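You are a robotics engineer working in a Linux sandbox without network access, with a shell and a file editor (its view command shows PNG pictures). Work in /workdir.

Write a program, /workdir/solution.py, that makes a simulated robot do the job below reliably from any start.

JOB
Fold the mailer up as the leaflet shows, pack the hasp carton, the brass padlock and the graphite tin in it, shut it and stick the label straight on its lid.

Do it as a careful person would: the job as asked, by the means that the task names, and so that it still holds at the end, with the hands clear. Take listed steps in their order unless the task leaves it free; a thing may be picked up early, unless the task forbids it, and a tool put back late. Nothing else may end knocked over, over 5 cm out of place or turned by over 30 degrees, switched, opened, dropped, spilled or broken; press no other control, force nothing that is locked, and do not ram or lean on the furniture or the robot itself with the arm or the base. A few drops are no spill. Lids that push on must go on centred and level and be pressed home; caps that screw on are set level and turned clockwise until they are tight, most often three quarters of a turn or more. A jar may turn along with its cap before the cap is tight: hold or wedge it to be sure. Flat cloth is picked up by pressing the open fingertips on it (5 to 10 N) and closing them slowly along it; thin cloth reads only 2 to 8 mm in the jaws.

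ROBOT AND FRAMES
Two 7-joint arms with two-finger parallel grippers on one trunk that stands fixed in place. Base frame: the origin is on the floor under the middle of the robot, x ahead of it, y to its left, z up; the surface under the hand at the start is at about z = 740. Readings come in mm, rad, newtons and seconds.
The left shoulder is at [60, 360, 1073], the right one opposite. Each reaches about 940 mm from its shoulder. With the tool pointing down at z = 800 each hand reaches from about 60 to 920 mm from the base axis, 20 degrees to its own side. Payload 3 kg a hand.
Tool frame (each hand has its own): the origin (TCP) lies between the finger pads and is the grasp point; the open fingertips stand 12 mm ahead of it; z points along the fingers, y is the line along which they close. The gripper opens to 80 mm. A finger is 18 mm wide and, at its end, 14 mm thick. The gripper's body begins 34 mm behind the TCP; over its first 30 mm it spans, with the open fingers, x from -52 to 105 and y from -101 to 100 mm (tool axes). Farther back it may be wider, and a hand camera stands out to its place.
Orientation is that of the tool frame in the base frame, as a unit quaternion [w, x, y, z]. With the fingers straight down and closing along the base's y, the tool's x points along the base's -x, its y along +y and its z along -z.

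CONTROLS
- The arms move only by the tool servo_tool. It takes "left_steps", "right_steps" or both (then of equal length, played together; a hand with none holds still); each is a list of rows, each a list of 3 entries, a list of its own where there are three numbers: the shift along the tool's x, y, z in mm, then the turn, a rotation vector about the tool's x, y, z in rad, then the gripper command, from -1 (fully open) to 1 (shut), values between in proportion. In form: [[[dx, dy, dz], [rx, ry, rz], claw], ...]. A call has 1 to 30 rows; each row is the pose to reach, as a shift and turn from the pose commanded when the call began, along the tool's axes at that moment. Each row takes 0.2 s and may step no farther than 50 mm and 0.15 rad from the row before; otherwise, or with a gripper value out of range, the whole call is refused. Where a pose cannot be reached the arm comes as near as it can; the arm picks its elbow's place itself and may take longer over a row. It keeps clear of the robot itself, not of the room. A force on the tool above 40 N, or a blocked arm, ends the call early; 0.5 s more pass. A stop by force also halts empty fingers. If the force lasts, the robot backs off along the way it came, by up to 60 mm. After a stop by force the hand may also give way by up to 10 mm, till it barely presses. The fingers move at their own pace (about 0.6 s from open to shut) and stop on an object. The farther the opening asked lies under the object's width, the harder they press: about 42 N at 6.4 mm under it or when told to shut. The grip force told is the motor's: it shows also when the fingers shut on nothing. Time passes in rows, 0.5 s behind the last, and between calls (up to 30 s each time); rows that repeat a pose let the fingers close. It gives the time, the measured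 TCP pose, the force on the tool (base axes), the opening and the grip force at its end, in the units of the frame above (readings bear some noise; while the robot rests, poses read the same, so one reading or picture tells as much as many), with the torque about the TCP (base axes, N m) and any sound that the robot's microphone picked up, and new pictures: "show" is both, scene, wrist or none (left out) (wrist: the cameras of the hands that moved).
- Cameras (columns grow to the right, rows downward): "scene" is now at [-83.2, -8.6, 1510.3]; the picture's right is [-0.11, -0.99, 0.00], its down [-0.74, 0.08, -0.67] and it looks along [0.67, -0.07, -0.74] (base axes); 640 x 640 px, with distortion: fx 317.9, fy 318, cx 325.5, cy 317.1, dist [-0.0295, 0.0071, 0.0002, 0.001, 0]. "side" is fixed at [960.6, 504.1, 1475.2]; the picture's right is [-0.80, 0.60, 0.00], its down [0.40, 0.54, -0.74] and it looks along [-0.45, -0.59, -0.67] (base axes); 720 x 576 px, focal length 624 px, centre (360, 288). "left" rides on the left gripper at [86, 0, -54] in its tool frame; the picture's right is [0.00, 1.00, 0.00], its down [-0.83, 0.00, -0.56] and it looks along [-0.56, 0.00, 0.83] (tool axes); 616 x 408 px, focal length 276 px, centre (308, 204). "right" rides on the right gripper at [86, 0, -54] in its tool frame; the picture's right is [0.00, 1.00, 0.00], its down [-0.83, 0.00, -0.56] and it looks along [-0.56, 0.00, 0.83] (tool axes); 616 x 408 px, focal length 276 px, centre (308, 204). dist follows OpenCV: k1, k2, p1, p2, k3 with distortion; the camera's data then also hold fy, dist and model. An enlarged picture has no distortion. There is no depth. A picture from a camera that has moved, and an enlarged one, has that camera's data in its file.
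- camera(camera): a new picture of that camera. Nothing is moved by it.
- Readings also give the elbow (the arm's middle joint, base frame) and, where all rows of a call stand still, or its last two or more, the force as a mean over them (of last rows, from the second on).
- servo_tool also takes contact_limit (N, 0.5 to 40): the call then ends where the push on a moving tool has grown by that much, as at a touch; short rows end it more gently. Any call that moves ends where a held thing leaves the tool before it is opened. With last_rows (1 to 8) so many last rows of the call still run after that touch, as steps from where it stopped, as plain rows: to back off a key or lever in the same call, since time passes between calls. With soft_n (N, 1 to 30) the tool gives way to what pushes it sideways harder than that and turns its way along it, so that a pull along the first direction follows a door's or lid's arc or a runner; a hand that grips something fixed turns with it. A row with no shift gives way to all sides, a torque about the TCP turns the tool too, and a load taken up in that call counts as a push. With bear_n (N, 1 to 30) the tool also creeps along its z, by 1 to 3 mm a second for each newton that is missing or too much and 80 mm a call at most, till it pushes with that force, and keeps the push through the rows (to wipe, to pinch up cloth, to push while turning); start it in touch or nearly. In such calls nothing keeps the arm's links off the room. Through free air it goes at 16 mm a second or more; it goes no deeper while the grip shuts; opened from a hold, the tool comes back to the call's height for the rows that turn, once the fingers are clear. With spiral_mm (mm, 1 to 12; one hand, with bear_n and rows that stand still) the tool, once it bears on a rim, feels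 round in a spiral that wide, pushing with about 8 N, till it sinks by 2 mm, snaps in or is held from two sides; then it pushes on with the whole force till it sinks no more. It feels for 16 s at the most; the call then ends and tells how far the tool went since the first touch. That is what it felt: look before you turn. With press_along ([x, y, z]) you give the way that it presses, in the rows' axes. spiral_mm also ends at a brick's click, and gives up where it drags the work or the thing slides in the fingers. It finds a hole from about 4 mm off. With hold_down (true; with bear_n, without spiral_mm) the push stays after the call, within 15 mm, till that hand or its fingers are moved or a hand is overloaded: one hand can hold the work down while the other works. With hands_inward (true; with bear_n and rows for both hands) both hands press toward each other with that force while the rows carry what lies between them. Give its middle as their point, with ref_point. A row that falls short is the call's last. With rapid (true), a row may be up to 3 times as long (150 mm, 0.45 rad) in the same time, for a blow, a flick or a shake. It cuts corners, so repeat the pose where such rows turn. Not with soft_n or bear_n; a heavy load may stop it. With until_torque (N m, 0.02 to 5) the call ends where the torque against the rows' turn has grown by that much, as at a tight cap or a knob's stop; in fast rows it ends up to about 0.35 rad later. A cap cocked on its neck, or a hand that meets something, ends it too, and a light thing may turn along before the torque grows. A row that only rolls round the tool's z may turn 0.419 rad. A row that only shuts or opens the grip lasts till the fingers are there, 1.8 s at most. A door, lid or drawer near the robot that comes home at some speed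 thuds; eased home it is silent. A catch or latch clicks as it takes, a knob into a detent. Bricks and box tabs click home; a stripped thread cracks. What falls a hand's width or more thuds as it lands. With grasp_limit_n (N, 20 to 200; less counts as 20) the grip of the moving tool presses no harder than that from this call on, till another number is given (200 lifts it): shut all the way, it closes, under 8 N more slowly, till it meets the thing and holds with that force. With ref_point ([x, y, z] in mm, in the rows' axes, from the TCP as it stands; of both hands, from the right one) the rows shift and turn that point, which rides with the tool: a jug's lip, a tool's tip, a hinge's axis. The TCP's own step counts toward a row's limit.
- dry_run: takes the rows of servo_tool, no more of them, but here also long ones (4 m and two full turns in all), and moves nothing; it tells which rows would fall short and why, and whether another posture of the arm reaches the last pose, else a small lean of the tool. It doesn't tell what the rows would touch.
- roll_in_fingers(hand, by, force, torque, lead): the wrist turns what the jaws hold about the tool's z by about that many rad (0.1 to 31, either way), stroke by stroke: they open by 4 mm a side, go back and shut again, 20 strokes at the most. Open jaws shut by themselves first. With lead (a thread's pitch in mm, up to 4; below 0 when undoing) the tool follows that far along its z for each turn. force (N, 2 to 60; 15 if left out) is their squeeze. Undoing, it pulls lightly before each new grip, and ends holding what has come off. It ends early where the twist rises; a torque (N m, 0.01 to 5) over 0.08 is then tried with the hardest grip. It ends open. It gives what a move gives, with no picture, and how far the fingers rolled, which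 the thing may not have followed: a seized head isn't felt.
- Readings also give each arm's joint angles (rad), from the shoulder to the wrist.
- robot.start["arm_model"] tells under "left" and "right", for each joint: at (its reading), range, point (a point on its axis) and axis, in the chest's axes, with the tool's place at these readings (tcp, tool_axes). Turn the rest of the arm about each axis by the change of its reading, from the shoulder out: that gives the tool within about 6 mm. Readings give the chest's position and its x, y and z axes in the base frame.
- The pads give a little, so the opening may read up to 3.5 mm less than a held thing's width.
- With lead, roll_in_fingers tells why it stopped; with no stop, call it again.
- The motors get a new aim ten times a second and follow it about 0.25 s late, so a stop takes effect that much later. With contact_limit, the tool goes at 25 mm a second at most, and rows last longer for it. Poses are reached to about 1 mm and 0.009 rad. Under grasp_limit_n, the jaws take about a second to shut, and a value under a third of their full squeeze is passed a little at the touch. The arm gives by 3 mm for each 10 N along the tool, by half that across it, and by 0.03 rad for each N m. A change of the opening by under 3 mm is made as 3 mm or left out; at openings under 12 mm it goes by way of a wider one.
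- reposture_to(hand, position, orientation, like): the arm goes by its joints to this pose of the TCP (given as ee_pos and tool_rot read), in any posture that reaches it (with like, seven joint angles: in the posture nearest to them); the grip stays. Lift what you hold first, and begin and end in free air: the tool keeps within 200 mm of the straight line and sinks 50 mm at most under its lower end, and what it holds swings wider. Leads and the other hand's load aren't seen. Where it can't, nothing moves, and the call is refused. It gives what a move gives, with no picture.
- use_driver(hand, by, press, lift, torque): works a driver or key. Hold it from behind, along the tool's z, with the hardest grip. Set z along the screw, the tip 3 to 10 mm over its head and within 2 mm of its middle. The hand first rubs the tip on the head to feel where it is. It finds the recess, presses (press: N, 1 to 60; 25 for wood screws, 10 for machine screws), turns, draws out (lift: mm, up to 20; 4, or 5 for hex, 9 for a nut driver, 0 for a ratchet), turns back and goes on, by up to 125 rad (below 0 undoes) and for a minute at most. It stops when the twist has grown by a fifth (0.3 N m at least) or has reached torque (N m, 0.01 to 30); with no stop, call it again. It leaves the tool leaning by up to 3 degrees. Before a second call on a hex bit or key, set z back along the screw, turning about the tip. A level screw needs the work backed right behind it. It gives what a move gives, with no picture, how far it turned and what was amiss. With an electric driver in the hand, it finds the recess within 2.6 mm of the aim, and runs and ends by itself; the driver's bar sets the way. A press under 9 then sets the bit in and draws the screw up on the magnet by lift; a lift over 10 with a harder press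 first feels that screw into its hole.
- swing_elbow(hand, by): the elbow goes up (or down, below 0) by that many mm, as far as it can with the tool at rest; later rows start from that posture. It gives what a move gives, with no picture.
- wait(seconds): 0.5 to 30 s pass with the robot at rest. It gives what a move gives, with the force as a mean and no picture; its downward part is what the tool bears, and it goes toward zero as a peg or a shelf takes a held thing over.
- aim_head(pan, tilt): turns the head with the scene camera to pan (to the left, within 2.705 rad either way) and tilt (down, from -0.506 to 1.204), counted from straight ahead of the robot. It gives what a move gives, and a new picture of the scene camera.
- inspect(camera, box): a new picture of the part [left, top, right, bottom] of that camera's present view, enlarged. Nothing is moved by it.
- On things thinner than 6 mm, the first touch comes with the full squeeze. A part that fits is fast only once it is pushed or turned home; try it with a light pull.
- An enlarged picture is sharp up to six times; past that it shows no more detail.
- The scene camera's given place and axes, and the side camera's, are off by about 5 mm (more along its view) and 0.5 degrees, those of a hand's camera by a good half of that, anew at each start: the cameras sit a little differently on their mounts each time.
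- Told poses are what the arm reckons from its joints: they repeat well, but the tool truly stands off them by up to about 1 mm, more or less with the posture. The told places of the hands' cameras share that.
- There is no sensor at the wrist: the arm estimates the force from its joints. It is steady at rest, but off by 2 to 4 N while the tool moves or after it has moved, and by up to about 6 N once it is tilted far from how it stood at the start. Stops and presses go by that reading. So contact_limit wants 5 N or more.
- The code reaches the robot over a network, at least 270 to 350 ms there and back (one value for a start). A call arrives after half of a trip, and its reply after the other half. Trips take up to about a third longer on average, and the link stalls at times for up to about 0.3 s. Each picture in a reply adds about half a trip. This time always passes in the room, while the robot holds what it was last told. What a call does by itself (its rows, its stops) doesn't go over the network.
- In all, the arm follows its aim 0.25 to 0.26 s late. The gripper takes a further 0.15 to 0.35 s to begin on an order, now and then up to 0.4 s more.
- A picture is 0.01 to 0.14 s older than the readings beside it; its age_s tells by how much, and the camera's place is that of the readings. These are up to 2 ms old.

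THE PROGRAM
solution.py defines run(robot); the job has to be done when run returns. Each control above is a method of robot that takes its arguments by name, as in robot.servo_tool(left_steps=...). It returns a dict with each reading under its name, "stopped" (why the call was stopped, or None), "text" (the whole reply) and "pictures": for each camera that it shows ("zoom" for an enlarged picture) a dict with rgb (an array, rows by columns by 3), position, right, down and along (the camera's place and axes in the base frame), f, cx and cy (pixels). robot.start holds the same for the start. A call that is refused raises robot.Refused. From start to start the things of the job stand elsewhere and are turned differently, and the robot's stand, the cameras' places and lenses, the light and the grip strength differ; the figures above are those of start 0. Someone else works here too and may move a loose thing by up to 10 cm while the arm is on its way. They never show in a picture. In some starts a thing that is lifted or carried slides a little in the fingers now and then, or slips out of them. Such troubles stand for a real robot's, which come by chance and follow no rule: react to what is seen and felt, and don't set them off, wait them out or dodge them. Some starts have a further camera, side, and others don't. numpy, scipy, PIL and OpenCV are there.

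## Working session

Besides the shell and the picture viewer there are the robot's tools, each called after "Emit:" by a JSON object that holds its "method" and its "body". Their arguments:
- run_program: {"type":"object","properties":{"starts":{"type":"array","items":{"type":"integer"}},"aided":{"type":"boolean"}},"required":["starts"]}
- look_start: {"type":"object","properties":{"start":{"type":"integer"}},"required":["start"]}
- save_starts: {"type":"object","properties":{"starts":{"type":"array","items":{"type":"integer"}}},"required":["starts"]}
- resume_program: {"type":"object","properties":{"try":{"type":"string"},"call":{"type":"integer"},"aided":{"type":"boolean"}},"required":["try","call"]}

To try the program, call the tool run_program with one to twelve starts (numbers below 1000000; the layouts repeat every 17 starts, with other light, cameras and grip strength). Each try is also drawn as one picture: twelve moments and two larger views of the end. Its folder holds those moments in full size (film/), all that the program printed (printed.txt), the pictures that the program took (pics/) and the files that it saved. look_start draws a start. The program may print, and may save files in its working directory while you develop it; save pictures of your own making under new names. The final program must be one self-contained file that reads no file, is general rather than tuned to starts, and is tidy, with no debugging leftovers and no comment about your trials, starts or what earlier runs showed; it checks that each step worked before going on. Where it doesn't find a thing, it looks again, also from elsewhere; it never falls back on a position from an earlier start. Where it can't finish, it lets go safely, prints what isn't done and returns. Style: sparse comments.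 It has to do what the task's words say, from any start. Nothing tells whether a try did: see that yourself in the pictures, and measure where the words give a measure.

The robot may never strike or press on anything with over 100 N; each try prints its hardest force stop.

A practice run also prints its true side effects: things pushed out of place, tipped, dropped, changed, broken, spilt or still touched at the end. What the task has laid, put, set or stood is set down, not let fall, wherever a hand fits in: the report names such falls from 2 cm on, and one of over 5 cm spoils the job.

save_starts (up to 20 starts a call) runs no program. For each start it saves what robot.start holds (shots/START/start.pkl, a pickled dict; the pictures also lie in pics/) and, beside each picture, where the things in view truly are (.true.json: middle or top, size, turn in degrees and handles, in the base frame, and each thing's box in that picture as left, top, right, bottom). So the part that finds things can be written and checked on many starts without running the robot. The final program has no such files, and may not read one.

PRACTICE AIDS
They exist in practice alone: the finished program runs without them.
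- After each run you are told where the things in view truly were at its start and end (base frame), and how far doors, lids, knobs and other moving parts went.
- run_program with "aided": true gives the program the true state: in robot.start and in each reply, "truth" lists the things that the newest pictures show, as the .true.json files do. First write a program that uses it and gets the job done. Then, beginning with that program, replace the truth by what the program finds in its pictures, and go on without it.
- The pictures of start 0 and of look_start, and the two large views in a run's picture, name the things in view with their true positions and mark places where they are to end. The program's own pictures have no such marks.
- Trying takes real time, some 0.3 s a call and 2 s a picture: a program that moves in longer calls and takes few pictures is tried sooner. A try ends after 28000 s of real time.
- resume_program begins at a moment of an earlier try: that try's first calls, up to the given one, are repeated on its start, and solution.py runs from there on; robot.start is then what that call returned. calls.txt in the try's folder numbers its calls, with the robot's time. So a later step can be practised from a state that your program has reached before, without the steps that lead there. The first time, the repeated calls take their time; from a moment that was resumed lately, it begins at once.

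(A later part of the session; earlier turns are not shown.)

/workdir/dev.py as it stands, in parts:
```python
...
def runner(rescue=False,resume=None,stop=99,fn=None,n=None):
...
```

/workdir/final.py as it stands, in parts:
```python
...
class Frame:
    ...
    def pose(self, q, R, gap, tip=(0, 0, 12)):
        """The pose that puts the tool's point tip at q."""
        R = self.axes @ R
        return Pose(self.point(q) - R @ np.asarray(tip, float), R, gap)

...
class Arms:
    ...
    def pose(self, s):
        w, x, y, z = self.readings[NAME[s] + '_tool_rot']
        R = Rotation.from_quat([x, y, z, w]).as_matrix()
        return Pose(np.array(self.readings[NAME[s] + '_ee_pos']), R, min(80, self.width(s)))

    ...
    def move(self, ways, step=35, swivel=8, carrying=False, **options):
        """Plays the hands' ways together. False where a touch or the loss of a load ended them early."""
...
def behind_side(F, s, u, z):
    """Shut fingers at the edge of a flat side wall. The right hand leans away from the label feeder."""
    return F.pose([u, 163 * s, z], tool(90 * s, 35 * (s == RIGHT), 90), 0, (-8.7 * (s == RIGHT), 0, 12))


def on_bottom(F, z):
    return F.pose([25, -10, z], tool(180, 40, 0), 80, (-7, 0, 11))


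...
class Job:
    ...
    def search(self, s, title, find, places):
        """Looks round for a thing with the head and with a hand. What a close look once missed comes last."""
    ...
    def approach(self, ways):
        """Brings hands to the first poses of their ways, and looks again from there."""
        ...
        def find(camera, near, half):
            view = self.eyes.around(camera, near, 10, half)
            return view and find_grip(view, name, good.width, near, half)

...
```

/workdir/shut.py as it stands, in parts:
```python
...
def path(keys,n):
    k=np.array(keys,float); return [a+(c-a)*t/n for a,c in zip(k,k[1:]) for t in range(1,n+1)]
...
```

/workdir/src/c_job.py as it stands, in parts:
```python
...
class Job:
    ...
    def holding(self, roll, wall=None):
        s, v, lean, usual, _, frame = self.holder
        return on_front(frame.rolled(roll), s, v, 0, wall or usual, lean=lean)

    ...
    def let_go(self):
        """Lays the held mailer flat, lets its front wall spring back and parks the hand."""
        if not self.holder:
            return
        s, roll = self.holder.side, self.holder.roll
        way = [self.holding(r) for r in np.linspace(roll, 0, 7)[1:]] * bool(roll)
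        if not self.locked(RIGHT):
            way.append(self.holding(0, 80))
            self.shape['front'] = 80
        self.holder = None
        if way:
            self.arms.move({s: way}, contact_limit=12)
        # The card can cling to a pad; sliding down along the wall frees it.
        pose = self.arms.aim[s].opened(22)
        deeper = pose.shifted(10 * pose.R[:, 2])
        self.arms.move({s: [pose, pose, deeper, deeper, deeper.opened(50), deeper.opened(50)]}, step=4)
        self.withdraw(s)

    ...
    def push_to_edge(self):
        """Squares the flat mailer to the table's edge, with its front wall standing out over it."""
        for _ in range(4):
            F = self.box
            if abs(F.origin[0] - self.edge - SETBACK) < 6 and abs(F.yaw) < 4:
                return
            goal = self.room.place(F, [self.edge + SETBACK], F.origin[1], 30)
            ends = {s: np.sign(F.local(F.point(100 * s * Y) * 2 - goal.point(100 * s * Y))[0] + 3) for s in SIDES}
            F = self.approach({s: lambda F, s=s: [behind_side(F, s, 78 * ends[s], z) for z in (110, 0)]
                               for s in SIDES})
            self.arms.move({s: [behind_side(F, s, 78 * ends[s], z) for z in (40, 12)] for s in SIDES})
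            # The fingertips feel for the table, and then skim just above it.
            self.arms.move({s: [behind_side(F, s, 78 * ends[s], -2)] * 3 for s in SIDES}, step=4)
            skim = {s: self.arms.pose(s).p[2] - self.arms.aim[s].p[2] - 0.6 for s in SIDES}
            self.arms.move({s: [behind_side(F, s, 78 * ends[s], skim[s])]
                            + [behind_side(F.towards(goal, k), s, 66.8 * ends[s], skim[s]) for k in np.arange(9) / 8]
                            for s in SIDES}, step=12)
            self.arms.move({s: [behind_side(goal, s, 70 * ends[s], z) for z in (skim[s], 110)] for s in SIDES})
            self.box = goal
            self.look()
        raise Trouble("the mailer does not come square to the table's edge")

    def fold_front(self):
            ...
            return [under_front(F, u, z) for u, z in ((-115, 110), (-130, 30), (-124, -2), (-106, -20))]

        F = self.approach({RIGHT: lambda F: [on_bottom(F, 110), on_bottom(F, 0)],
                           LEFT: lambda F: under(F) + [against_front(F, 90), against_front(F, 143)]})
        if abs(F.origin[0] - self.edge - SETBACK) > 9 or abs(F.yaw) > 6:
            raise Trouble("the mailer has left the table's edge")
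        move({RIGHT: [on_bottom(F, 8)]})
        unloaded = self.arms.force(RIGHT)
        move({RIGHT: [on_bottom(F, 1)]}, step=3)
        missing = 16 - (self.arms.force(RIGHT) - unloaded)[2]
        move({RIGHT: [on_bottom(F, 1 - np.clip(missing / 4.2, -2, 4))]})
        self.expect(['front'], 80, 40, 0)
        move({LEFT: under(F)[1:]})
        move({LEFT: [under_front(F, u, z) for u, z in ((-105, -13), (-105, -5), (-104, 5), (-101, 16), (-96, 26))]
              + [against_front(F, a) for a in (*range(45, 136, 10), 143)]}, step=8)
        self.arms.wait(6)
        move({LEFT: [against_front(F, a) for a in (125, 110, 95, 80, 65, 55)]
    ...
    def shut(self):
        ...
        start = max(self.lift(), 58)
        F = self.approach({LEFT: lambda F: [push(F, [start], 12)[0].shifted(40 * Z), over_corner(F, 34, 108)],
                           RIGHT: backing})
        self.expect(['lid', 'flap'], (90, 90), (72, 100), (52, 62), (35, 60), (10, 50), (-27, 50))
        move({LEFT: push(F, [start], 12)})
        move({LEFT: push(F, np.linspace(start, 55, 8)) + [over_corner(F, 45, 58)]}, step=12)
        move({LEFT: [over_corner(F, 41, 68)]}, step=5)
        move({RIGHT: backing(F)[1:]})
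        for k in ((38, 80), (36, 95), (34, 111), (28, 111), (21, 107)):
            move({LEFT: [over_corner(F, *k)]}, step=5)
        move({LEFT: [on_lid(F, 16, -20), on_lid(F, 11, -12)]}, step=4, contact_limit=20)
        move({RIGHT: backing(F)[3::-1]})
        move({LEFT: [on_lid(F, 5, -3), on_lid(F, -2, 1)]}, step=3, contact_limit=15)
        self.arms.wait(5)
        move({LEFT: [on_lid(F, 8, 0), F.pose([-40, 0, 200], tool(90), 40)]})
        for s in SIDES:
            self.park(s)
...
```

Emit:
{"method": "run_program", "body": {"starts": [35,42]}}

```text
start 35: the program ran to its end; ended at 692 s after 354 calls; force stops 14, the hardest at 40 N; side effects: none; picture: runs/082_start35/film.png
truly, at the start (base frame, mm): mailer middle [511.0, 39.0, 741.0], turned -67.0 degrees; hasp carton middle [586.0, 331.0, 757.0], turned -91.0 degrees; mailer inside top [515.0, 41.0, 743.0], turned -67.0 degrees; brass padlock middle [516.0, 336.0, 757.0], turned -10.0 degrees; graphite tin middle [658.0, 326.0, 757.0], turned -94.0 degrees; label middle [607.0, -278.0, 816.0], turned -83.0 degrees; mailer right front ear middle [480.0, -99.0, 741.0], turned to -0.0 degrees (shut 90.0, open 0.0); mailer right wall top middle [573.0, -103.0, 741.0], turned to 0.0 degrees (shut 90.0, open 0.0); mailer right inner wall middle [585.0, -132.0, 741.0], turned to 0.0 degrees (shut 90.0, open 0.0); mailer right outer wall middle [560.0, -73.0, 741.0], turned to -0.0 degrees (shut 90.0, open 0.0); order board middle [586.0, 331.0, 744.0], turned -94.0 degrees; label feeder middle [665.0, -270.0, 777.0], turned -83.0 degrees; mailer right back ear middle [634.0, -33.0, 741.0], turned to 0.0 degrees (shut 90.0, open 0.0); mailer front wall middle [433.0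, 6.0, 741.0], turned to 0.0 degrees (shut 90.0, open 0.0); mailer left inner wall middle [438.0, 211.0, 741.0], turned to 0.0 degrees (shut 90.0, open 0.0); mailer left wall top middle [450.0, 182.0, 741.0], turned to 0.0 degrees (shut 90.0, open 0.0)
truly, at the end (base frame, mm): mailer middle [511.0, 39.0, 741.0], turned -67.0 degrees; hasp carton middle [586.0, 331.0, 757.0], turned -91.0 degrees; mailer inside top [515.0, 41.0, 743.0], turned -67.0 degrees; brass padlock middle [516.0, 336.0, 757.0], turned -10.0 degrees; graphite tin middle [658.0, 326.0, 757.0], turned -94.0 degrees; label middle [607.0, -278.0, 816.0], turned -83.0 degrees; mailer right back ear middle [634.0, -33.0, 741.0], turned to 0.0 degrees (shut 90.0, open 0.0); mailer left back ear middle [543.0, 178.0, 741.0], turned to 0.0 degrees (shut 90.0, open 0.0); mailer left wall top middle [450.0, 182.0, 741.0], turned to 0.0 degrees (shut 90.0, open 0.0); mailer left inner wall middle [438.0, 211.0, 741.0], turned to 0.0 degrees (shut 90.0, open 0.0); mailer left outer wall middle [463.0, 152.0, 741.0], turned to -0.0 degrees (shut 90.0, open 0.0); mailer right wall top middle [573.0, -103.0, 741.0], turned to 0.0 degrees (shut 90.0, open 0.0); mailer right inner wall middle [585.0, -132.0, 741.0], turned to 0.0 degrees (shut 90.0, open 0.0); mailer right outer wall middle [560.0, -73.0, 741.0], turned to -0.0 degrees (shut 90.0, open 0.0); mailer right lid wing middle [709.0, 12.0, 741.0], turned to 0.0 degrees (shut 90.0, open 0.0); mailer left lid wing middle [627.0, 202.0, 741.0], turned to 0.0 degrees (shut 90.0, open 0.0)
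truly, parts that move: mailer right front ear turns from 90 (shut) to 0 (open) degrees: -0 at the start, -0 to -0 on the way, -0 at the end; mailer right wall top turns from 90 (shut) to 0 (open) degrees: 0 at the start, 0 to 0 on the way, 0 at the end; mailer right inner wall turns from 90 (shut) to 0 (open) degrees: 0 at the start, 0 to 0 on the way, 0 at the end; mailer right outer wall turns from 90 (shut) to 0 (open) degrees: -0 at the start, -0 to -0 on the way, -0 at the end; mailer right back ear turns from 90 (shut) to 0 (open) degrees: 0 at the start, 0 to 0 on the way, 0 at the end; mailer front wall turns from 90 (shut) to 0 (open) degrees: 0 at the start, 0 to 0 on the way, 0 at the end; mailer left inner wall turns from 90 (shut) to 0 (open) degrees: 0 at the start, 0 to 0 on the way, 0 at the end; mailer left wall top turns from 90 (shut) to 0 (open) degrees: 0 at the start, 0 to 0 on the way, 0 at the end

start 42: the program ran to its end; ended at 654 s after 354 calls; force stops 14, the hardest at 40 N; side effects: none; picture: runs/082_start42/film.png
truly, at the start (base frame, mm): mailer middle [445.0, -55.0, 741.0], turned -78.0 degrees; hasp carton middle [546.0, 239.0, 757.0], turned -88.0 degrees; mailer inside top [449.0, -54.0, 743.0], turned -78.0 degrees; brass padlock middle [476.0, 241.0, 757.0], turned -7.0 degrees; graphite tin middle [618.0, 238.0, 757.0], turned -91.0 degrees; label middle [478.0, -403.0, 816.0], turned -116.0 degrees; order board middle [546.0, 239.0, 744.0], turned -91.0 degrees; mailer right back ear middle [550.0, -151.0, 741.0], turned to 0.0 degrees (shut 90.0, open 0.0); mailer right lid wing middle [632.0, -122.0, 741.0], turned to 0.0 degrees (shut 90.0, open 0.0); mailer right inner wall middle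 [482.0, -238.0, 741.0], turned to 0.0 degrees (shut 90.0, open 0.0); mailer right wall top middle [476.0, -207.0, 741.0], turned to 0.0 degrees (shut 90.0, open 0.0); mailer right outer wall middle [469.0, -175.0, 741.0], turned to -0.0 degrees (shut 90.0, open 0.0); mailer left inner wall middle [407.0, 128.0, 741.0], turned to 0.0 degrees (shut 90.0, open 0.0); mailer left back ear middle [504.0, 74.0, 741.0], turned to 0.0 degrees (shut 90.0, open 0.0); mailer left lid wing middle [591.0, 80.0, 741.0], turned to 0.0 degrees (shut 90.0, open 0.0); mailer left wall top middle [414.0, 97.0, 741.0], turned to 0.0 degrees (shut 90.0, open 0.0)
truly, at the end (base frame, mm): mailer middle [445.0, -55.0, 742.0], turned -78.0 degrees; hasp carton middle [546.0, 239.0, 757.0], turned -88.0 degrees; mailer inside top [449.0, -54.0, 743.0], turned -78.0 degrees; brass padlock middle [476.0, 241.0, 757.0], turned -7.0 degrees; graphite tin middle [618.0, 238.0, 757.0], turned -91.0 degrees; label middle [478.0, -403.0, 816.0], turned -116.0 degrees; mailer left back ear middle [504.0, 74.0, 742.0], turned to 0.0 degrees (shut 90.0, open 0.0); mailer right back ear middle [550.0, -150.0, 742.0], turned to 0.0 degrees (shut 90.0, open 0.0); mailer right wall top middle [476.0, -207.0, 742.0], turned to 0.0 degrees (shut 90.0, open 0.0); mailer right inner wall middle [482.0, -238.0, 742.0], turned to 0.0 degrees (shut 90.0, open 0.0); mailer left lid wing middle [591.0, 81.0, 742.0], turned to -0.0 degrees (shut 90.0, open 0.0); mailer left wall top middle [413.0, 97.0, 742.0], turned to -0.0 degrees (shut 90.0, open 0.0); mailer right outer wall middle [469.0, -175.0, 742.0], turned to 0.0 degrees (shut 90.0, open 0.0); mailer left inner wall middle [407.0, 128.0, 742.0], turned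 to -0.0 degrees (shut 90.0, open 0.0); mailer left outer wall middle [420.0, 65.0, 742.0], turned to -0.0 degrees (shut 90.0, open 0.0); mailer right lid wing middle [632.0, -122.0, 742.0], turned to 0.0 degrees (shut 90.0, open 0.0)
truly, parts that move: mailer right back ear turns from 90 (shut) to 0 (open) degrees: 0 at the start, 0 to 0 on the way, 0 at the end; mailer right lid wing turns from 90 (shut) to 0 (open) degrees: 0 at the start, 0 to 0 on the way, 0 at the end; mailer right inner wall turns from 90 (shut) to 0 (open) degrees: 0 at the start, 0 to 0 on the way, 0 at the end; mailer right wall top turns from 90 (shut) to 0 (open) degrees: 0 at the start, 0 to 0 on the way, 0 at the end; mailer right outer wall turns from 90 (shut) to 0 (open) degrees: -0 at the start, -0 to -0 on the way, 0 at the end; mailer left inner wall turns from 90 (shut) to 0 (open) degrees: 0 at the start, 0 to 0 on the way, -0 at the end; mailer left back ear turns from 90 (shut) to 0 (open) degrees: 0 at the start, -0.1 to 0 on the way, 0 at the end; mailer left lid wing turns from 90 (shut) to 0 (open) degrees: 0 at the start, 0 to 0 on the way, -0 at the end
```

```bash
cd /workdir; for s in 35 42; do echo $s; grep '^TOUCH' runs/082_start$s/log.txt | awk '{print $2,$3,($3=="STOP"? $8 $9 :"")}' | sort | uniq -c; done; grep '^TOUCH' runs/082_start35/log.txt | cut -c1-110 | head -12
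```

```text
35
     13 lean STOP 5(left
      1 lean STOP 6(left
     66 lean ok 
     80 slow ok 
42
     13 lean STOP 5(left
      1 lean STOP 5(right
     66 lean ok 
     80 slow ok 
TOUCH slow ok 0.0 [1.8, 2.18] [-0.6  1.8  5.2]
TOUCH slow ok 0.0 [1.7, 2.18] [-1.9  2.2  5.4]
TOUCH slow ok 0.0 [1.8, 1.98] [-0.9  2.6  4. ]
TOUCH slow ok 0.0 [2.0, 2.08] [ 0.3 -0.4  5.7]
TOUCH slow ok 0.0 [2.0, 2.18] [0.6 1.3 5.2]
TOUCH lean ok 0.0 [2.39, 2.48] [-1.1  1.6  5.5]
TOUCH lean ok 0.0 [2.29, 2.28] [1.5 0.2 3.8]
TOUCH lean ok 0.0 [2.49, 2.48] [-0.9  0.5  1.6]
TOUCH lean ok 0.0 [2.19, 2.58] [-0.7  0.3  4.2]
TOUCH lean ok 0.0 [2.39, 2.48] [-2.6  1.7  5.1]
TOUCH slow ok 0.0 [1.8, 2.08] [0.2 1.5 4.7]
TOUCH slow ok 0.0 [2.0, 1.98] [-0.1  1.   2.4]
```

```bash
cd /workdir; python3 - <<'E'
p='src/c_job.py'; s=open(p).read()
s=s.replace('''            self.arms.move({s: [behind_side(F, s, 78 * ends[s], z) for z in (40, 12)] for s in SIDES})
            # The fingertips feel for the table, and then skim just above it.
            self.arms.move({s: [behind_side(F, s, 78 * ends[s], -2)] * 3 for s in SIDES}, step=4)
            skim = {s: self.arms.pose(s).p[2] - self.arms.aim[s].p[2] - 0.6 for s in SIDES}
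''','''            # The fingertips feel slowly for the table, and then skim just above it.
            heights = (40, 20, 10, 5, 3, 2.4, *np.arange(2, -1.7, -0.6), -1.6)
            self.arms.move({s: [behind_side(F, s, 78 * ends[s], z) for z in heights] for s in SIDES})
            skim = {s: self.arms.pose(s).p[2] - self.arms.aim[s].p[2] - 0.2 for s in SIDES}
''')
s=s.replace("move({RIGHT: [on_bottom(F, 1)]}, step=3)","move({RIGHT: [on_bottom(F, z) for z in (5, 4, 3, 2.3, 1.6, 1)]})")
s=s.replace("way = [self.holding(r) for r in np.linspace(roll, 0, 7)[1:]] * bool(roll)","way = [self.holding(roll * part ** 2) for part in np.linspace(1, 0, 13)[1:]] * bool(roll)")
open(p,'w').write(s)
E
./build; awk '/^== 15/,/^== 16/' runs/079_start64/log.txt | grep -v -E 'ready|swing' | cut -c1-210 | head -70
```

```text
== 15 shut the lid call 433 t771 real 1704
  .[436] t781 serv approach:973<shut:1377 F 1 2 w 39.7 49.7 | [502.0, -3.0, 741.0] -3 0 BW=90 L=-28 TF=52 LBE=90 LLW=87 LWT=88 RBE=90 RLW=89 RWT=88
  fit[439] fit:835<seen:841<look:851 len 1263 share 0.99 moved 1 0.2s err [-0.4 -0.2  0.5] 0.3 
  .[440] t783 serv shut:1380 F 1 2 w 39.7 49.7 | [502.0, -3.0, 741.0] -3 0 BW=90 L=-28 TF=52 LBE=90 LLW=87 LWT=88 RBE=90 RLW=89 RWT=88 RIW=91
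  .[441] t788 serv shut:1381 F 1 1 w 40.0 49.7 | [502.0, -3.0, 741.0] -3 0 FW=91 BW=91 L=44 TF=56 LLW=88 LWT=88 LIW=91 RLW=89 RWT=88 RIW=91
  .[442] t789 serv shut:1382 F 4 2 w 40.0 49.7 | [502.0, -3.0, 741.0] -3 0 FW=91 BW=91 L=49 TF=66 LFE=90 LLW=88 LWT=88 RFE=90 RLW=89 RWT=88
  .[443] t793 serv shut:1383 F 4 3 w 40.0 49.7 | [502.0, -3.0, 741.0] -3 0 FW=91 BW=91 L=48 TF=66 LBE=90 LLW=88 RBE=90 RLW=89 RWT=88 RIW=91
  .[444] t794 serv shut:1385 F 4 3 w 40.0 49.7 | [502.0, -3.0, 741.0] -3 0 FW=91 BW=91 L=51 TF=77 LBE=90 LLW=88 RBE=90 RLW=89 RWT=88 RIW=91
  .[445] t795 serv shut:1385 F 5 3 w 40.2 49.7 | [502.0, -3.0, 741.0] -3 0 FW=91 BW=91 L=54 TF=90 LBE=90 LLW=88 RBE=90 RLW=89 RWT=88 RIW=91
  .[446] t796 serv shut:1385 F 7 5 w 40.2 49.7 | [502.0, -3.0, 741.0] -3 0 FW=91 BW=91 L=56 TF=105 LBE=90 LLW=88 LWT=88 RBE=90 RLW=89 RWT=88
  .[447] t798 serv shut:1385 F 7 4 w 40.2 49.7 | [502.0, -3.0, 741.0] -3 0 FW=91 BW=91 L=62 TF=105 LBE=90 LLW=88 LWT=88 RBE=90 RLW=89 RWT=88
  ![448] t799 serv shut:1385 F 17 4 w 42.4 49.7 | [502.0, -3.0, 742.0] -3 0 FW=91 BW=91 L=61 TF=106 LBE=90 LLW=88 LWT=88 RBE=90 RLW=89 RWT=88
  ![449] t801 serv shut:1386 F 7 2 w 40.2 49.7 stopped in row 3 (left hand): the force on the tool changed by as much as was asked; the c | [503.0, -3.0, 741.0] -3 0 FW=89 BW=91 L=64 TF=91 LBE=90 LLW=88 LWT=88 
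  .[450] t804 serv shut:1387 F 4 3 w 40.0 49.7 | [507.0, -3.0, 741.0] -3 0 FW=89 L=65 TF=81 LFE=90 LLW=88 LWT=88 RFE=90 RLW=89 RWT=88 RIW=91
  ![451] t808 serv shut:1388 F 3 2 w 40.0 49.7 stopped in row 12 (left hand): the force on the tool changed by as much as was asked; the  | [509.0, -3.0, 741.0] -3 0 FW=91 L=86 TF=47 LFE=90 LLW=89 LWT=88 LIW=91
  .[452] t814 wait wait:192<shut:1389 F 2 2 w 39.7 49.7 | [509.0, -3.0, 741.0] -3 0 FW=91 L=86 TF=47 LFE=90 LLW=89 LWT=88 LIW=91 RFE=90 RLW=89 RWT=88
  .[453] t815 serv shut:1390 F 1 2 w 39.7 49.7 | [509.0, -3.0, 741.0] -3 0 FW=91 L=53 TF=47 LFE=90 LLW=88 LWT=88 LIW=91 RFE=90 RLW=89 RWT=88
  fit[459] fit:835<seen:841<look:851 len 1420 share 0.94 moved 7 0.3s err [-0.5 -0.4  0.5] 0.5 
  fit[459] fit:835<seen:841<look:851 len 1509 share 0.91 moved 7 0.2s err [-0.5 -0.3  0.5] 0.5 
  fit[459] fit:835<seen:841<look:851 len 1686 share 0.98 moved 7 0.2s err [-0.5 -0.2  0.5] 0.5 
  fit[459] fit:835<seen:841<look:851 len 1686 share 0.98 moved 7 0.2s err [-0.5 -0.2  0.5] 0.5 
  fit[459] fit:835<seen:841<look:851 len 1226 share 0.80 moved 7 0.2s err [-0.5 -0.5  0.5] 0.5 
  fit[459] fit:835<seen:841<look:851 len 1065 share 0.75 moved 7 0.2s err [-0.4 -0.4  0.5] 0.5 
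the lid does not stay shut
  fit[462] fit:835<seen:841<look:851 len 1711 share 0.98 moved 0 0.2s err [-0.4 -0.3  0.5] 0.5 
  .[465] t834 serv approach:973<shut:1377 F 2 1 w 39.7 49.7 | [509.0, -3.0, 741.0] -3 0 FW=91 BW=91 L=53 TF=47 LLW=88 LWT=88 LIW=91 RLW=89 RWT=88 RIW=91
  fit[468] fit:835<seen:841<look:851 len 1109 share 0.99 moved 1 0.2s err [-0.4 -1.3  0.5] 0.4 
  .[469] t836 serv shut:1380 F 2 2 w 39.7 49.7 | [509.0, -3.0, 741.0] -3 0 FW=91 BW=91 L=53 TF=47 LLW=88 LWT=88 LIW=91 RLW=89 RWT=88 RIW=91
  .[470] t840 serv shut:1381 F 3 2 w 39.7 49.7 | [509.0, -3.0, 741.0] -3 0 FW=91 BW=91 L=53 TF=47 LLW=88 LWT=88 LIW=91 RLW=89 RWT=88 RIW=91
  .[471] t841 serv shut:1382 F 1 2 w 39.7 49.7 | [509.0, -3.0, 741.0] -3 0 FW=91 BW=91 L=54 TF=52 LLW=88 LWT=88 RFE=90 RLW=89 RWT=88 RIW=91
  .[472] t844 serv shut:1383 F 1 3 w 39.7 49.7 | [509.0, -3.0, 741.0] -3 0 FW=91 BW=91 L=54 TF=55 LBE=90 LLW=88 RBE=90 RLW=89 RWT=88 RIW=91
  .[473] t845 serv shut:1385 F 3 4 w 40.0 49.7 | [509.0, -4.0, 741.0] -3 0 FW=91 BW=90 L=58 TF=67 LBE=90 LLW=88 RBE=90 RLW=89 RWT=88 RIW=91
  .[474] t847 serv shut:1385 F 5 5 w 40.2 49.7 | [510.0, -4.0, 741.0] -3 0 FW=91 BW=90 L=62 TF=85 LBE=90 LLW=88 LWT=88 RBE=90 RLW=89 RWT=88
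  ![475] t848 serv shut:1385 F 13 7 w 40.8 49.7 | [511.0, -4.0, 741.0] -3 0 FW=91 BW=90 L=64 TF=96 LBE=90 LLW=88 LWT=88 RBE=90 RLW=89 RWT=88
  ![476] t849 serv shut:1385 F 12 8 w 40.8 49.7 | [512.0, -4.0, 741.0] -3 0 FW=91 BW=90 L=70 TF=93 LBE=90 LLW=88 LWT=88 RBE=90 RLW=89 RWT=88
  ![477] t851 serv shut:1385 F 13 8 w 40.5 49.7 | [513.0, -5.0, 741.0] -3 0 FW=91 BW=91 L=76 TF=88 LBE=90 LLW=89 LWT=88 RBE=90 RLW=89 RWT=88
  .[478] t852 serv shut:1386 F 3 4 w 40.2 49.7 | [511.0, -4.0, 741.0] -3 0 FW=91 BW=91 L=79 TF=75 LBE=90 LLW=89 LWT=88 RBE=90 RLW=89 RWT=88
  .[479] t855 serv shut:1387 F 2 2 w 40.0 49.7 | [513.0, -5.0, 741.0] -3 0 FW=91 L=79 TF=67 LFE=90 LLW=89 LWT=88 LIW=91 RFE=90 RLW=89 RWT=88
  ![480] t858 serv shut:1388 F 1 3 w 39.7 49.7 stopped in row 5 (left hand): the force on the tool changed by as much as was asked; the c | [514.0, -5.0, 741.0] -3 0 FW=91 L=86 TF=47 LFE=90 LLW=89 LWT=88 LIW=91
  .[481] t863 wait wait:192<shut:1389 F 1 3 w 39.7 49.7 | [514.0, -5.0, 741.0] -3 0 FW=91 L=86 TF=47 LFE=90 LLW=89 LWT=88 LIW=91 RFE=90 RLW=89 RWT=88
  .[482] t865 serv shut:1390 F 2 2 w 39.7 49.7 | [513.0, -5.0, 741.0] -3 0 FW=91 L=53 TF=48 LFE=90 LLW=88 LWT=88 LIW=91 RFE=90 RLW=89 RWT=88
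  fit[488] fit:835<seen:841<look:851 len 1406 share 0.94 moved 5 0.3s err [ 0.4 -0.1  0.5] 0.3 
  fit[488] fit:835<seen:841<look:851 len 1543 share 0.94 moved 5 0.3s err [ 0.4 -0.1  0.5] 0.3 
  fit[488] fit:835<seen:841<look:851 len 1686 share 0.98 moved 5 0.3s err [ 0.4 -0.   0.5] 0.3 
  fit[488] fit:835<seen:841<look:851 len 1686 share 0.98 moved 5 0.3s err [ 0.4 -0.   0.5] 0.3 
  fit[488] fit:835<seen:841<look:851 len 1213 share 0.80 moved 5 0.3s err [ 0.4 -0.2  0.5] 0.3 
  fit[488] fit:835<seen:841<look:851 len 1047 share 0.74 moved 5 0.3s err [ 0.4 -0.1  0.5] 0.3 
the lid does not stay shut
  fit[491] fit:835<seen:841<look:851 len 1702 share 0.98 moved 0 0.3s err [0.4 0.1 0.5] 0.3 
  .[494] t887 serv approach:973<shut:1377 F 1 1 w 39.7 49.7 | [513.0, -5.0, 741.0] -3 0 FW=91 BW=91 L=53 TF=48 LLW=88 LWT=88 LIW=91 RLW=89 RWT=88 RIW=91
  fit[497] fit:835<seen:841<look:851 len 1121 share 0.99 moved 1 0.3s err [ 0.4 -0.6  0.5] 0.2 
  .[498] t890 serv shut:1380 F 2 1 w 39.7 49.7 | [513.0, -5.0, 741.0] -3 0 FW=91 BW=91 L=53 TF=48 LLW=88 LWT=88 LIW=91 RLW=89 RWT=88 RIW=91
  .[499] t893 serv shut:1381 F 1 3 w 39.7 49.7 | [513.0, -5.0, 741.0] -3 0 FW=91 BW=91 L=53 TF=48 LLW=88 LWT=88 LIW=91 RLW=89 RWT=88 RIW=91
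  .[500] t895 serv shut:1382 F 2 2 w 39.7 49.7 | [513.0, -5.0, 741.0] -3 0 FW=91 BW=91 L=54 TF=51 LLW=88 LWT=88 RFE=90 RLW=89 RWT=88 RIW=91
  .[501] t898 serv shut:1383 F 1 2 w 39.7 49.7 | [513.0, -5.0, 741.0] -3 0 FW=91 BW=91 L=54 TF=54 LBE=90 LLW=88 RBE=90 RLW=89 RWT=88 RIW=91
  .[502] t899 serv shut:1385 F 2 3 w 40.0 49.7 | [513.0, -5.0, 741.0] -3 0 FW=91 BW=91 L=58 TF=68 LBE=90 LLW=88 RBE=90 RLW=89 RWT=88 RIW=91
  .[503] t900 serv shut:1385 F 6 5 w 40.2 49.7 | [513.0, -5.0, 741.0] -3 0 FW=91 BW=90 L=61 TF=85 LBE=90 LLW=88 LWT=88 RBE=90 RLW=89 RWT=88
  ![504] t902 serv shut:1385 F 14 7 w 40.5 49.7 | [514.0, -5.0, 741.0] -3 0 FW=91 BW=89 L=64 TF=102 LBE=90 LLW=88 LWT=88 RBE=90 RLW=89 RWT=88
  .[505] t903 serv shut:1385 F 8 5 w 40.2 49.7 | [514.0, -4.0, 741.0] -3 0 FW=91 BW=89 L=66 TF=108 LBE=90 LLW=88 LWT=88 RBE=90 RLW=89 RWT=88
  .[506] t905 serv shut:1385 F 4 4 w 40.2 49.7 | [514.0, -4.0, 741.0] -3 0 FW=91 BW=90 L=71 TF=104 LBE=90 LLW=88 LWT=88 RBE=90 RLW=89 RWT=88
  .[507] t906 serv shut:1386 F 1 1 w 39.7 49.7 | [512.0, -4.0, 741.0] -3 0 FW=90 BW=90 L=79 TF=99 LBE=90 LLW=89 LWT=88 RBE=90 RLW=89 RWT=88
  .[508] t909 serv shut:1387 F 1 1 w 39.7 49.7 | [512.0, -4.0, 741.0] -3 0 FW=90 L=79 TF=99 LFE=90 LLW=89 LWT=88 RFE=90 RLW=89 RWT=88 RIW=91
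  .[509] t911 serv shut:1388 F 7 2 w 39.7 49.7 | [513.0, -4.0, 741.0] -3 0 FW=90 L=92 TF=88 LFE=90 LLW=89 LWT=88 RFE=90 RLW=89 RWT=88 RIW=91
  .[510] t917 wait wait:192<shut:1389 F 7 2 w 39.7 49.7 | [513.0, -4.0, 741.0] -3 0 FW=90 L=92 TF=88 LFE=90 LLW=89 LWT=88 RFE=90 RLW=89 RWT=88 RIW=91
  .[511] t919 serv shut:1390 F 0 2 w 39.7 49.7 | [513.0, -4.0, 741.0] -3 0 FW=90 L=92 TF=88 LFE=90 LLW=89 LWT=88 RFE=90 RLW=89 RWT=88 RIW=91
  fit[517] fit:835<seen:841<look:851 len 1764 share 1.00 moved 1 0.3s err [-0.5 -0.7  0.5] 0.3 
  fit[517] fit:835<seen:841<look:851 len 1760 share 1.00 moved 1 0.3s err [-0.5 -0.7  0.5] 0.3 
  fit[517] fit:835<seen:841<look:851 len 1766 share 0.99 moved 1 0.3s err [-0.5 -0.8  0.5] 0.3 
  fit[517] fit:835<seen:841<look:851 len 1461 share 0.88 moved 1 0.3s err [-0.5 -0.8  0.5] 0.4 
  fit[517] fit:835<seen:841<look:851 len 1546 share 0.88 moved 1 0.3s err [-0.5 -0.7  0.5] 0.3 
```

```bash
cd /workdir; for s in 64 50; do echo "### $s";  awk '/^== 12/,/^== 13/' runs/079_start$s/log.txt | grep -v -E 'ready|swing|fit\[' | cut -c1-150 | head -32; done; grep -n -A12 'def over_corner' src/a_base.py; grep -n -A8 'def on_lid' src/a_base.py;  grep -n -A8 'def behind_box' src/a_base.py
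```

```text
### 64
== 12 pack the graphite tin call 352 t630 real 1478
  good[353] tin scene [664.2 311. ] err [-1.5  4. ] 97 true ([660.0, 310.0, 757.0], 0)
  .[358] t637 serv look_closely:917<pack:1315 F 2 4 w 63.7 50.5 | [505.0, -3.0, 741.0] -3 0 L=-28 LFE=90 LBE=90 LOW=90 LWT=88 LIW=91
  good[359] tin left [662.4 310. ] err [-0.3  2.4] 97 true ([660.0, 310.0, 757.0], 0)
  .[360] t639 serv pack:1316 F 1 3 w 63.7 50.5 | [505.0, -3.0, 741.0] -3 0 L=-28 LFE=90 LBE=90 LOW=90 LWT=88 LIW=91
  .[361] t641 serv pack:1317 F 2 1 w 63.7 50.5 | [505.0, -3.0, 741.0] -3 0 BW=89 LFE=90 LBE=90 LOW=90 LWT=88 LIW=91
  .[362] t644 serv pack:1319 F 2 2 w 0.0 50.5 | [505.0, -3.0, 741.0] -3 0 BW=89 LFE=90 LBE=90 LOW=90 LWT=88 LIW=91
the left hand does not hold the graphite tin
  .[363] t645 serv withdraw:958<clear_hands:964 F 2 1 w 0.0 50.5 | [505.0, -3.0, 741.0] -3 0 L=-28 TF=52 LFE=90 LBE=90 LOW=90 LWT=88 LIW=91
  good[370] tin scene [578.5 306. ] err [-2.2  2.4] 94 true ([576.0, 304.0, 757.0], 0)
  .[375] t661 serv look_closely:917<pack:1315 F 2 2 w 64.0 50.5 | [505.0, -3.0, 741.0] -3 0 L=-28 LFE=90 LBE=90 LOW=90 LWT=88 LIW=91
  good[376] tin left [578.  303.9] err [-0.1  2. ] 94 true ([576.0, 304.0, 757.0], 0)
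  .[377] t663 serv pack:1316 F 2 2 w 64.0 50.5 | [505.0, -3.0, 741.0] -3 0 BW=89 L=-28 LFE=90 LBE=90 LOW=90 LWT=88 LIW=91
  .[378] t666 serv pack:1317 F 4 2 w 64.0 50.5 | [505.0, -3.0, 741.0] -3 0 BW=89 LFE=90 LBE=90 LOW=90 LWT=88 LIW=91
  .[379] t668 serv pack:1319 F 4 2 w 42.4 50.5 | [505.0, -3.0, 741.0] -3 0 BW=89 LFE=90 LBE=90 LOW=90 LWT=88 LIW=91
  .[380] t669 serv carry:1267<pack:1324 F 2 2 w 42.4 50.5 | [505.0, -3.0, 741.0] -3 0 BW=89 L=-28 LFE=90 LBE=90 LOW=90 LWT=88 LIW=91
  .[381] t670 serv carry:1267<set_in:1277 F 2 2 w 42.4 50.5 | [505.0, -3.0, 741.0] -3 0 FW=91 BW=89 L=-28 LFE=90 LBE=90 LOW=90 LWT=88 LIW=91
  held[382] tin -13.0 true [-2.6  1. ] z 54.0 tilt 0
  .[386] t676 serv carry:1267<set_in:1288 F 2 1 w 42.4 50.5 | [505.0, -3.0, 741.0] -3 0 FW=91 BW=89 L=-28 LBE=90 LWT=88 LIW=91 RBE=90 ROW=90 RWT=88 RI
  .[387] t679 serv set_in:1289<pack:1325 F 10 2 w 42.4 50.5 | [505.0, -3.0, 741.0] -3 0 FW=91 BW=88 LBE=90 LOW=90 LWT=88 LIW=91 RBE=90 ROW=90 RWT=88 R
  .[388] t682 serv set_in:1292<pack:1325 F 2 1 w 49.4 50.5 | [505.0, -3.0, 741.0] -3 0 FW=91 BW=88 LBE=90 LOW=90 LWT=88 LIW=91 RBE=90 ROW=90 RWT=88 RI
  .[389] t683 serv set_in:1293<pack:1325 F 2 1 w 49.4 50.5 | [505.0, -3.0, 741.0] -3 0 FW=91 BW=89 L=-29 TF=52 LWT=88 LIW=91 RWT=88 RIW=91
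  .[390] t684 serv holds:1261<pack:1333 F 1 2 w 49.4 50.5 | [505.0, -3.0, 741.0] -3 0 FW=91 BW=89 L=-29 TF=52 LWT=88 LIW=91 RWT=88 RIW=91
== 13 fold the left wing call 393 t692 real 1566
### 50
== 12 pack the graphite tin call 344 t639 real 1499
  good[345] tin scene [752.2 277. ] err [0.4 4.3] 72 true ([748.0, 276.0, 757.0], 0)
  .[350] t647 serv look_closely:917<pack:1315 F 2 1 w 63.9 49.9 | [522.0, -82.0, 741.0] 0 0 LBE=90 LWT=89 RFE=90 ROW=90 RWT=88 RIW=91
  good[351] tin left [751.  275.9] err [1.1 2.9] 72 true ([748.0, 276.0, 757.0], 0)
  .[352] t649 serv pack:1316 F 1 1 w 63.9 49.9 | [522.0, -82.0, 741.0] 0 0 LBE=90 LOW=90 LWT=89 LIW=90 ROW=90 RWT=88
  .[353] t652 serv pack:1317 F 2 1 w 63.9 49.9 | [522.0, -82.0, 741.0] 0 0 LBE=90 LOW=90 LWT=89 LIW=90 ROW=90 RWT=88
  .[354] t654 serv pack:1319 F 2 1 w 42.8 49.9 | [522.0, -82.0, 741.0] 0 0 LBE=90 LOW=90 LWT=89 LIW=90 ROW=90 RWT=88
  .[355] t655 serv carry:1267<pack:1324 F 2 2 w 36.6 49.9 | [522.0, -82.0, 741.0] 0 0 LBE=90 LOW=90 LWT=89 LIW=90 ROW=90 RWT=88
  ![356] t656 serv carry:1267<set_in:1277 F 2 2 w 0.0 49.9 stopped in row 1 (left hand): the held thing left the tool; the commanded pose is now the  
the graphite tin slipped from the fingers
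  .[357] t657 serv withdraw:958<clear_hands:964 F 2 2 w 0.0 49.9 | [522.0, -82.0, 741.0] 0 0 LBE=90 RFE=90 RBE=90 ROW=90 RWT=88 RIW=91
  .[363] t669 serv holds:1261<pack:1306 F 2 1 w 49.9 49.9 | [522.0, -82.0, 741.0] 0 0 FW=90 BW=90 L=-28 TF=52 LWT=89 LIW=90 RWT=88 RIW=91
  good[367] tin scene [749.2 277.7] err [-0.9  2.7] 72 true ([747.0, 276.0, 757.0], 0)
  .[372] t683 serv look_closely:917<pack:1315 F 2 1 w 63.9 49.9 | [522.0, -82.0, 741.0] 0 0 LBE=90 LWT=89 RFE=90 ROW=90 RWT=88 RIW=91
  good[373] tin left [748.8 276.5] err [0.1 1.8] 72 true ([747.0, 276.0, 757.0], 0)
  .[374] t685 serv pack:1316 F 3 1 w 63.9 49.9 | [522.0, -82.0, 741.0] 0 0 LBE=90 LOW=90 LWT=89 LIW=90 ROW=90 RWT=88
  .[375] t688 serv pack:1317 F 1 1 w 63.9 49.9 | [522.0, -82.0, 741.0] 0 0 LBE=90 LOW=90 LWT=89 LIW=90 ROW=90 RWT=88
  .[376] t690 serv pack:1319 F 1 1 w 0.0 49.9 | [522.0, -82.0, 741.0] 0 0 LBE=90 LOW=90 LWT=89 LIW=90 ROW=90 RWT=88
the left hand does not hold the graphite tin
  .[377] t692 serv withdraw:958<clear_hands:964 F 3 0 w 0.0 49.9 | [522.0, -82.0, 741.0] 0 0 LBE=90 LWT=89 RFE=90 ROW=90 RWT=88 RIW=91
  .[383] t703 serv holds:1261<pack:1306 F 2 1 w 50.5 49.9 | [522.0, -82.0, 741.0] 0 0 FW=90 BW=90 L=-28 TF=52 LWT=89 LIW=90 RWT=88 RIW=91
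  good[387] tin scene [653.3 250.7] err [-0.8  3.6] 74 true ([650.0, 249.0, 757.0], 0)
  .[392] t717 serv look_closely:917<pack:1315 F 2 1 w 64.5 49.9 | [522.0, -82.0, 741.0] 0 0 L=-28 LFE=90 LBE=90 LOW=90 LWT=89 LIW=90 RWT=88
  good[393] tin left [652.1 249.5] err [0.1 2.2] 74 true ([650.0, 249.0, 757.0], 0)
  .[394] t719 serv pack:1316 F 2 2 w 64.5 49.9 | [522.0, -82.0, 741.0] 0 0 L=-28 LFE=90 LBE=90 LOW=90 LWT=89 LIW=90 RWT=88
  .[395] t722 serv pack:1317 F 2 2 w 64.5 49.9 | [522.0, -82.0, 741.0] 0 0 LFE=90 LBE=90 LOW=90 LWT=89 LIW=90 RWT=88
  .[396] t723 serv pack:1319 F 3 1 w 42.8 49.9 | [522.0, -82.0, 741.0] 0 0 LFE=90 LBE=90 LOW=90 LWT=89 LIW=90 RWT=88
  .[397] t725 serv carry:1267<pack:1324 F 2 2 w 42.8 49.9 | [522.0, -82.0, 741.0] 0 0 LFE=90 LBE=90 LOW=90 LWT=89 LIW=90 RWT=88
  .[398] t727 serv carry:1267<set_in:1277 F 3 1 w 42.8 49.9 | [522.0, -82.0, 741.0] 0 0 FW=90 BW=90 L=-28 LFE=90 LBE=90 LOW=90 LWT=89 LIW=90
  held[399] tin -26.0 true [-2.5 -0.7] z 55.0 tilt 0
  .[403] t733 serv carry:1267<set_in:1288 F 2 1 w 42.8 49.9 | [522.0, -82.0, 741.0] 0 0 FW=90 BW=90 L=-28 TF=52 LWT=89 LIW=90 RBE=90 ROW=90 RWT=88 RIW
  .[404] t736 serv set_in:1289<pack:1325 F 4 1 w 42.8 49.9 | [522.0, -82.0, 745.0] 0 4 FW=90 BW=88 L=-41 LBE=90 LOW=90 LIW=90 RBE=90 ROW=90 RWT=88 RIW
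392:def over_corner(F, lift, flap, lean=None, off=0):
393-    """The front finger on the flap and, unless a lean is given, the back finger on the lid."""
394-    q = flap_point(lift, flap, 30, 1.5 + off)
395-    if lean is None:
396-        lean = lift + np.degrees(np.arcsin((q - lid_point(lift, 0, 1.5)) @ ray(lift + 90) / 40))
397-    R = turn(lean * Y) @ tool(90)
398-    k = np.clip((lift - flap - lean) / 15 + 0.5, 0, 1)
399-    return F.pose(q, R, 40, (0, -np.sign(R[0, 1]) * (20 + 13.3 * k), 12))
400-
401-
402-def on_lid(F, lift, lean):
403-    """The back finger on the lid."""
404-    R = turn(lean * Y) @ tool(90)
402:def on_lid(F, lift, lean):
403-    """The back finger on the lid."""
404-    R = turn(lean * Y) @ tool(90)
405-    return F.pose(lid_point(lift, 76, 1.5), R, 40, (0, np.sign(R[0, 1]) * 20, 12))
406-
407-
408-def behind_box(F, du=0, dz=0, dv=0):
409-    return F.pose([59 + du, dv, 46 + dz], tool(0, 38, 0), 50, (-6, 0, 11.7))
410-
408:def behind_box(F, du=0, dz=0, dv=0):
409-    return F.pose([59 + du, dv, 46 + dz], tool(0, 38, 0), 50, (-6, 0, 11.7))
410-
411-
412-def at_label(L, y, z, gap):
413-    """The right hand at the near right corner of a label whose frame is L."""
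414-    return L.pose([-17.5, y, z], tool(180, 55, -90), gap)
415-
416-
```

```bash
cd /workdir; cat > tmp/sh.py <<'E'
import re,sys,glob
for run in sys.argv[1:]:
  for f in sorted(glob.glob(f'runs/{run}_start*/log.txt')):
    t=open(f).read(); i=t.find('== 15 shut'); j=t.find('== 16')
    if i<0: continue
    L=[l for l in t[i:j].split('\n') if ' serv shut:' in l]
    o=[]
    for l in L[2:11]:
        g=lambda k:(re.search(rf' {k}=(-?\d+)',l) or [0,'?'])[1]
        o.append(f"{g('L')}/{g('TF')}:{re.search(r' F (\d+)',l)[1]}")
    e=re.findall(r'fit\[.*approach.*|fit\[\d+\] \S+ len \d+ share \S+ moved \d+ \S+ (err .*)',t[i:j])
    print(f[5:16],' '.join(o),e[0][:28] if e else '',len(L))
E
python3 tmp/sh.py 074 079
```

```text
074_start34 48/67:3 48/67:3 52/77:4 54/90:5 56/104:5 62/105:5 68/104:3 77/100:3 78/99:2  13
074_start36 47/70:2 47/71:1 50/82:5 52/96:6 54/112:7 59/111:5 67/109:3 76/100:5 77/100:2  13
074_start37 48/68:3 48/68:2 51/78:3 52/92:4 56/105:5 61/106:6 68/104:4 78/100:2 78/100:1  13
074_start38 46/72:4 46/74:5 50/84:3 52/98:4 54/113:6 59/113:5 66/111:4 77/100:4 77/100:2  13
074_start43 48/72:4 48/72:4 51/83:5 53/96:6 55/112:6 61/112:6 68/109:3 78/100:4 78/100:5  13
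074_start45 48/70:3 47/72:2 51/84:3 52/98:4 55/113:5 60/112:4 67/110:4 77/100:5 78/100:2  13
074_start46 47/68:2 48/68:2 50/79:3 53/94:2 54/109:3 60/109:3 67/106:3 77/100:3 77/100:1  13
074_start47 48/70:2 47/71:1 50/82:2 53/95:5 55/110:4 61/110:3 68/108:3 78/99:3 78/99:1  13
074_start49 46/68:4 46/67:4 50/78:4 52/91:6 54/105:8 60/106:5 66/105:4 76/100:3 76/100:2  13
079_start35 47/69:2 47/69:3 51/79:1 53/92:3 55/107:4 61/107:3 68/104:3 78/100:3 78/100:3 err [-0.9  0.9  0.5] -0.4  13
079_start36 48/66:2 48/67:1 50/79:5 52/91:4 55/104:5 60/106:4 67/104:4 77/100:4 77/100:3 err [-0.7  0.   0.5] 0.2 RWT 13
079_start39 46/72:2 46/72:3 50/83:2 52/96:4 54/112:5 60/112:3 66/109:2 77/100:1 77/100:1 err [ 0.3 -0.5  0.5] -0.3 RW 13
079_start41 47/70:3 47/70:3 50/80:4 53/91:4 55/106:6 61/107:5 68/104:4 77/100:2 77/100:1 err [-0.1 -1.   0.5] -0.5  13
079_start42 47/70:3 47/71:3 51/79:3 53/91:5 55/107:4 61/107:3 68/105:3 77/100:4 78/100:1 err [ 0.4 -0.4  0.5] 0.3  13
079_start44 47/71:2 47/71:3 50/82:4 53/95:5 56/108:8 61/110:6 68/106:6 78/100:2 78/100:1 err [ 0.1 -0.3  0.5] 0.3  13
079_start48 47/71:3 47/71:3 50/81:3 52/95:5 54/111:6 60/112:4 67/108:3 77/100:5 77/100:3 err [ 0.5 -1.1  0.5] 0.1 RWT 13
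079_start50 47/72:4 47/73:3 50/83:4 52/97:5 54/113:6 60/112:3 67/110:4 78/100:5 78/100:3 err [-0.1  0.1  0.5] 0.0  13
079_start58 47/74:2 47/74:1 50/85:2 52/98:2 55/114:3 59/114:3 67/112:2 77/100:1 78/100:1 err [1.  0.9 0.5] -0.5 RWT=9 13
079_start63 48/70:2 48/70:2 51/80:4 54/93:5 56/106:7 62/107:5 69/104:3 78/99:3 78/99:2 err [ 0.7 -1.6  0.5] -0.5 RW 13
079_start64 49/66:4 48/66:4 51/77:4 54/90:5 56/105:7 62/105:7 61/106:17 64/91:7 65/81:4 err [-0.4 -0.2  0.5] 0.3  39
```

```bash
cd /workdir; sed -i 's/for k in ((38, 80), (36, 95), (34, 111), (28, 111), (21, 107)):/for k in ((38, 82), (37, 98), (35, 116), (28, 116), (21, 109)):/' src/c_job.py; ./build; grep '^== 15' runs/079_start{64,58}/log.txt; cat > solution.py <<'E'
import sys; sys.path.insert(0,'/workdir')
import dev
def run(robot):
    near=abs(robot.start['t']-771)<4
    dev.runner(resume=('079_start64' if near else '079_start58',15),stop=16)(robot)
E
```

```text
runs/079_start64/log.txt:== 15 shut the lid call 433 t771 real 1704
runs/079_start58/log.txt:== 15 shut the lid call 408 t758 real 1708
```

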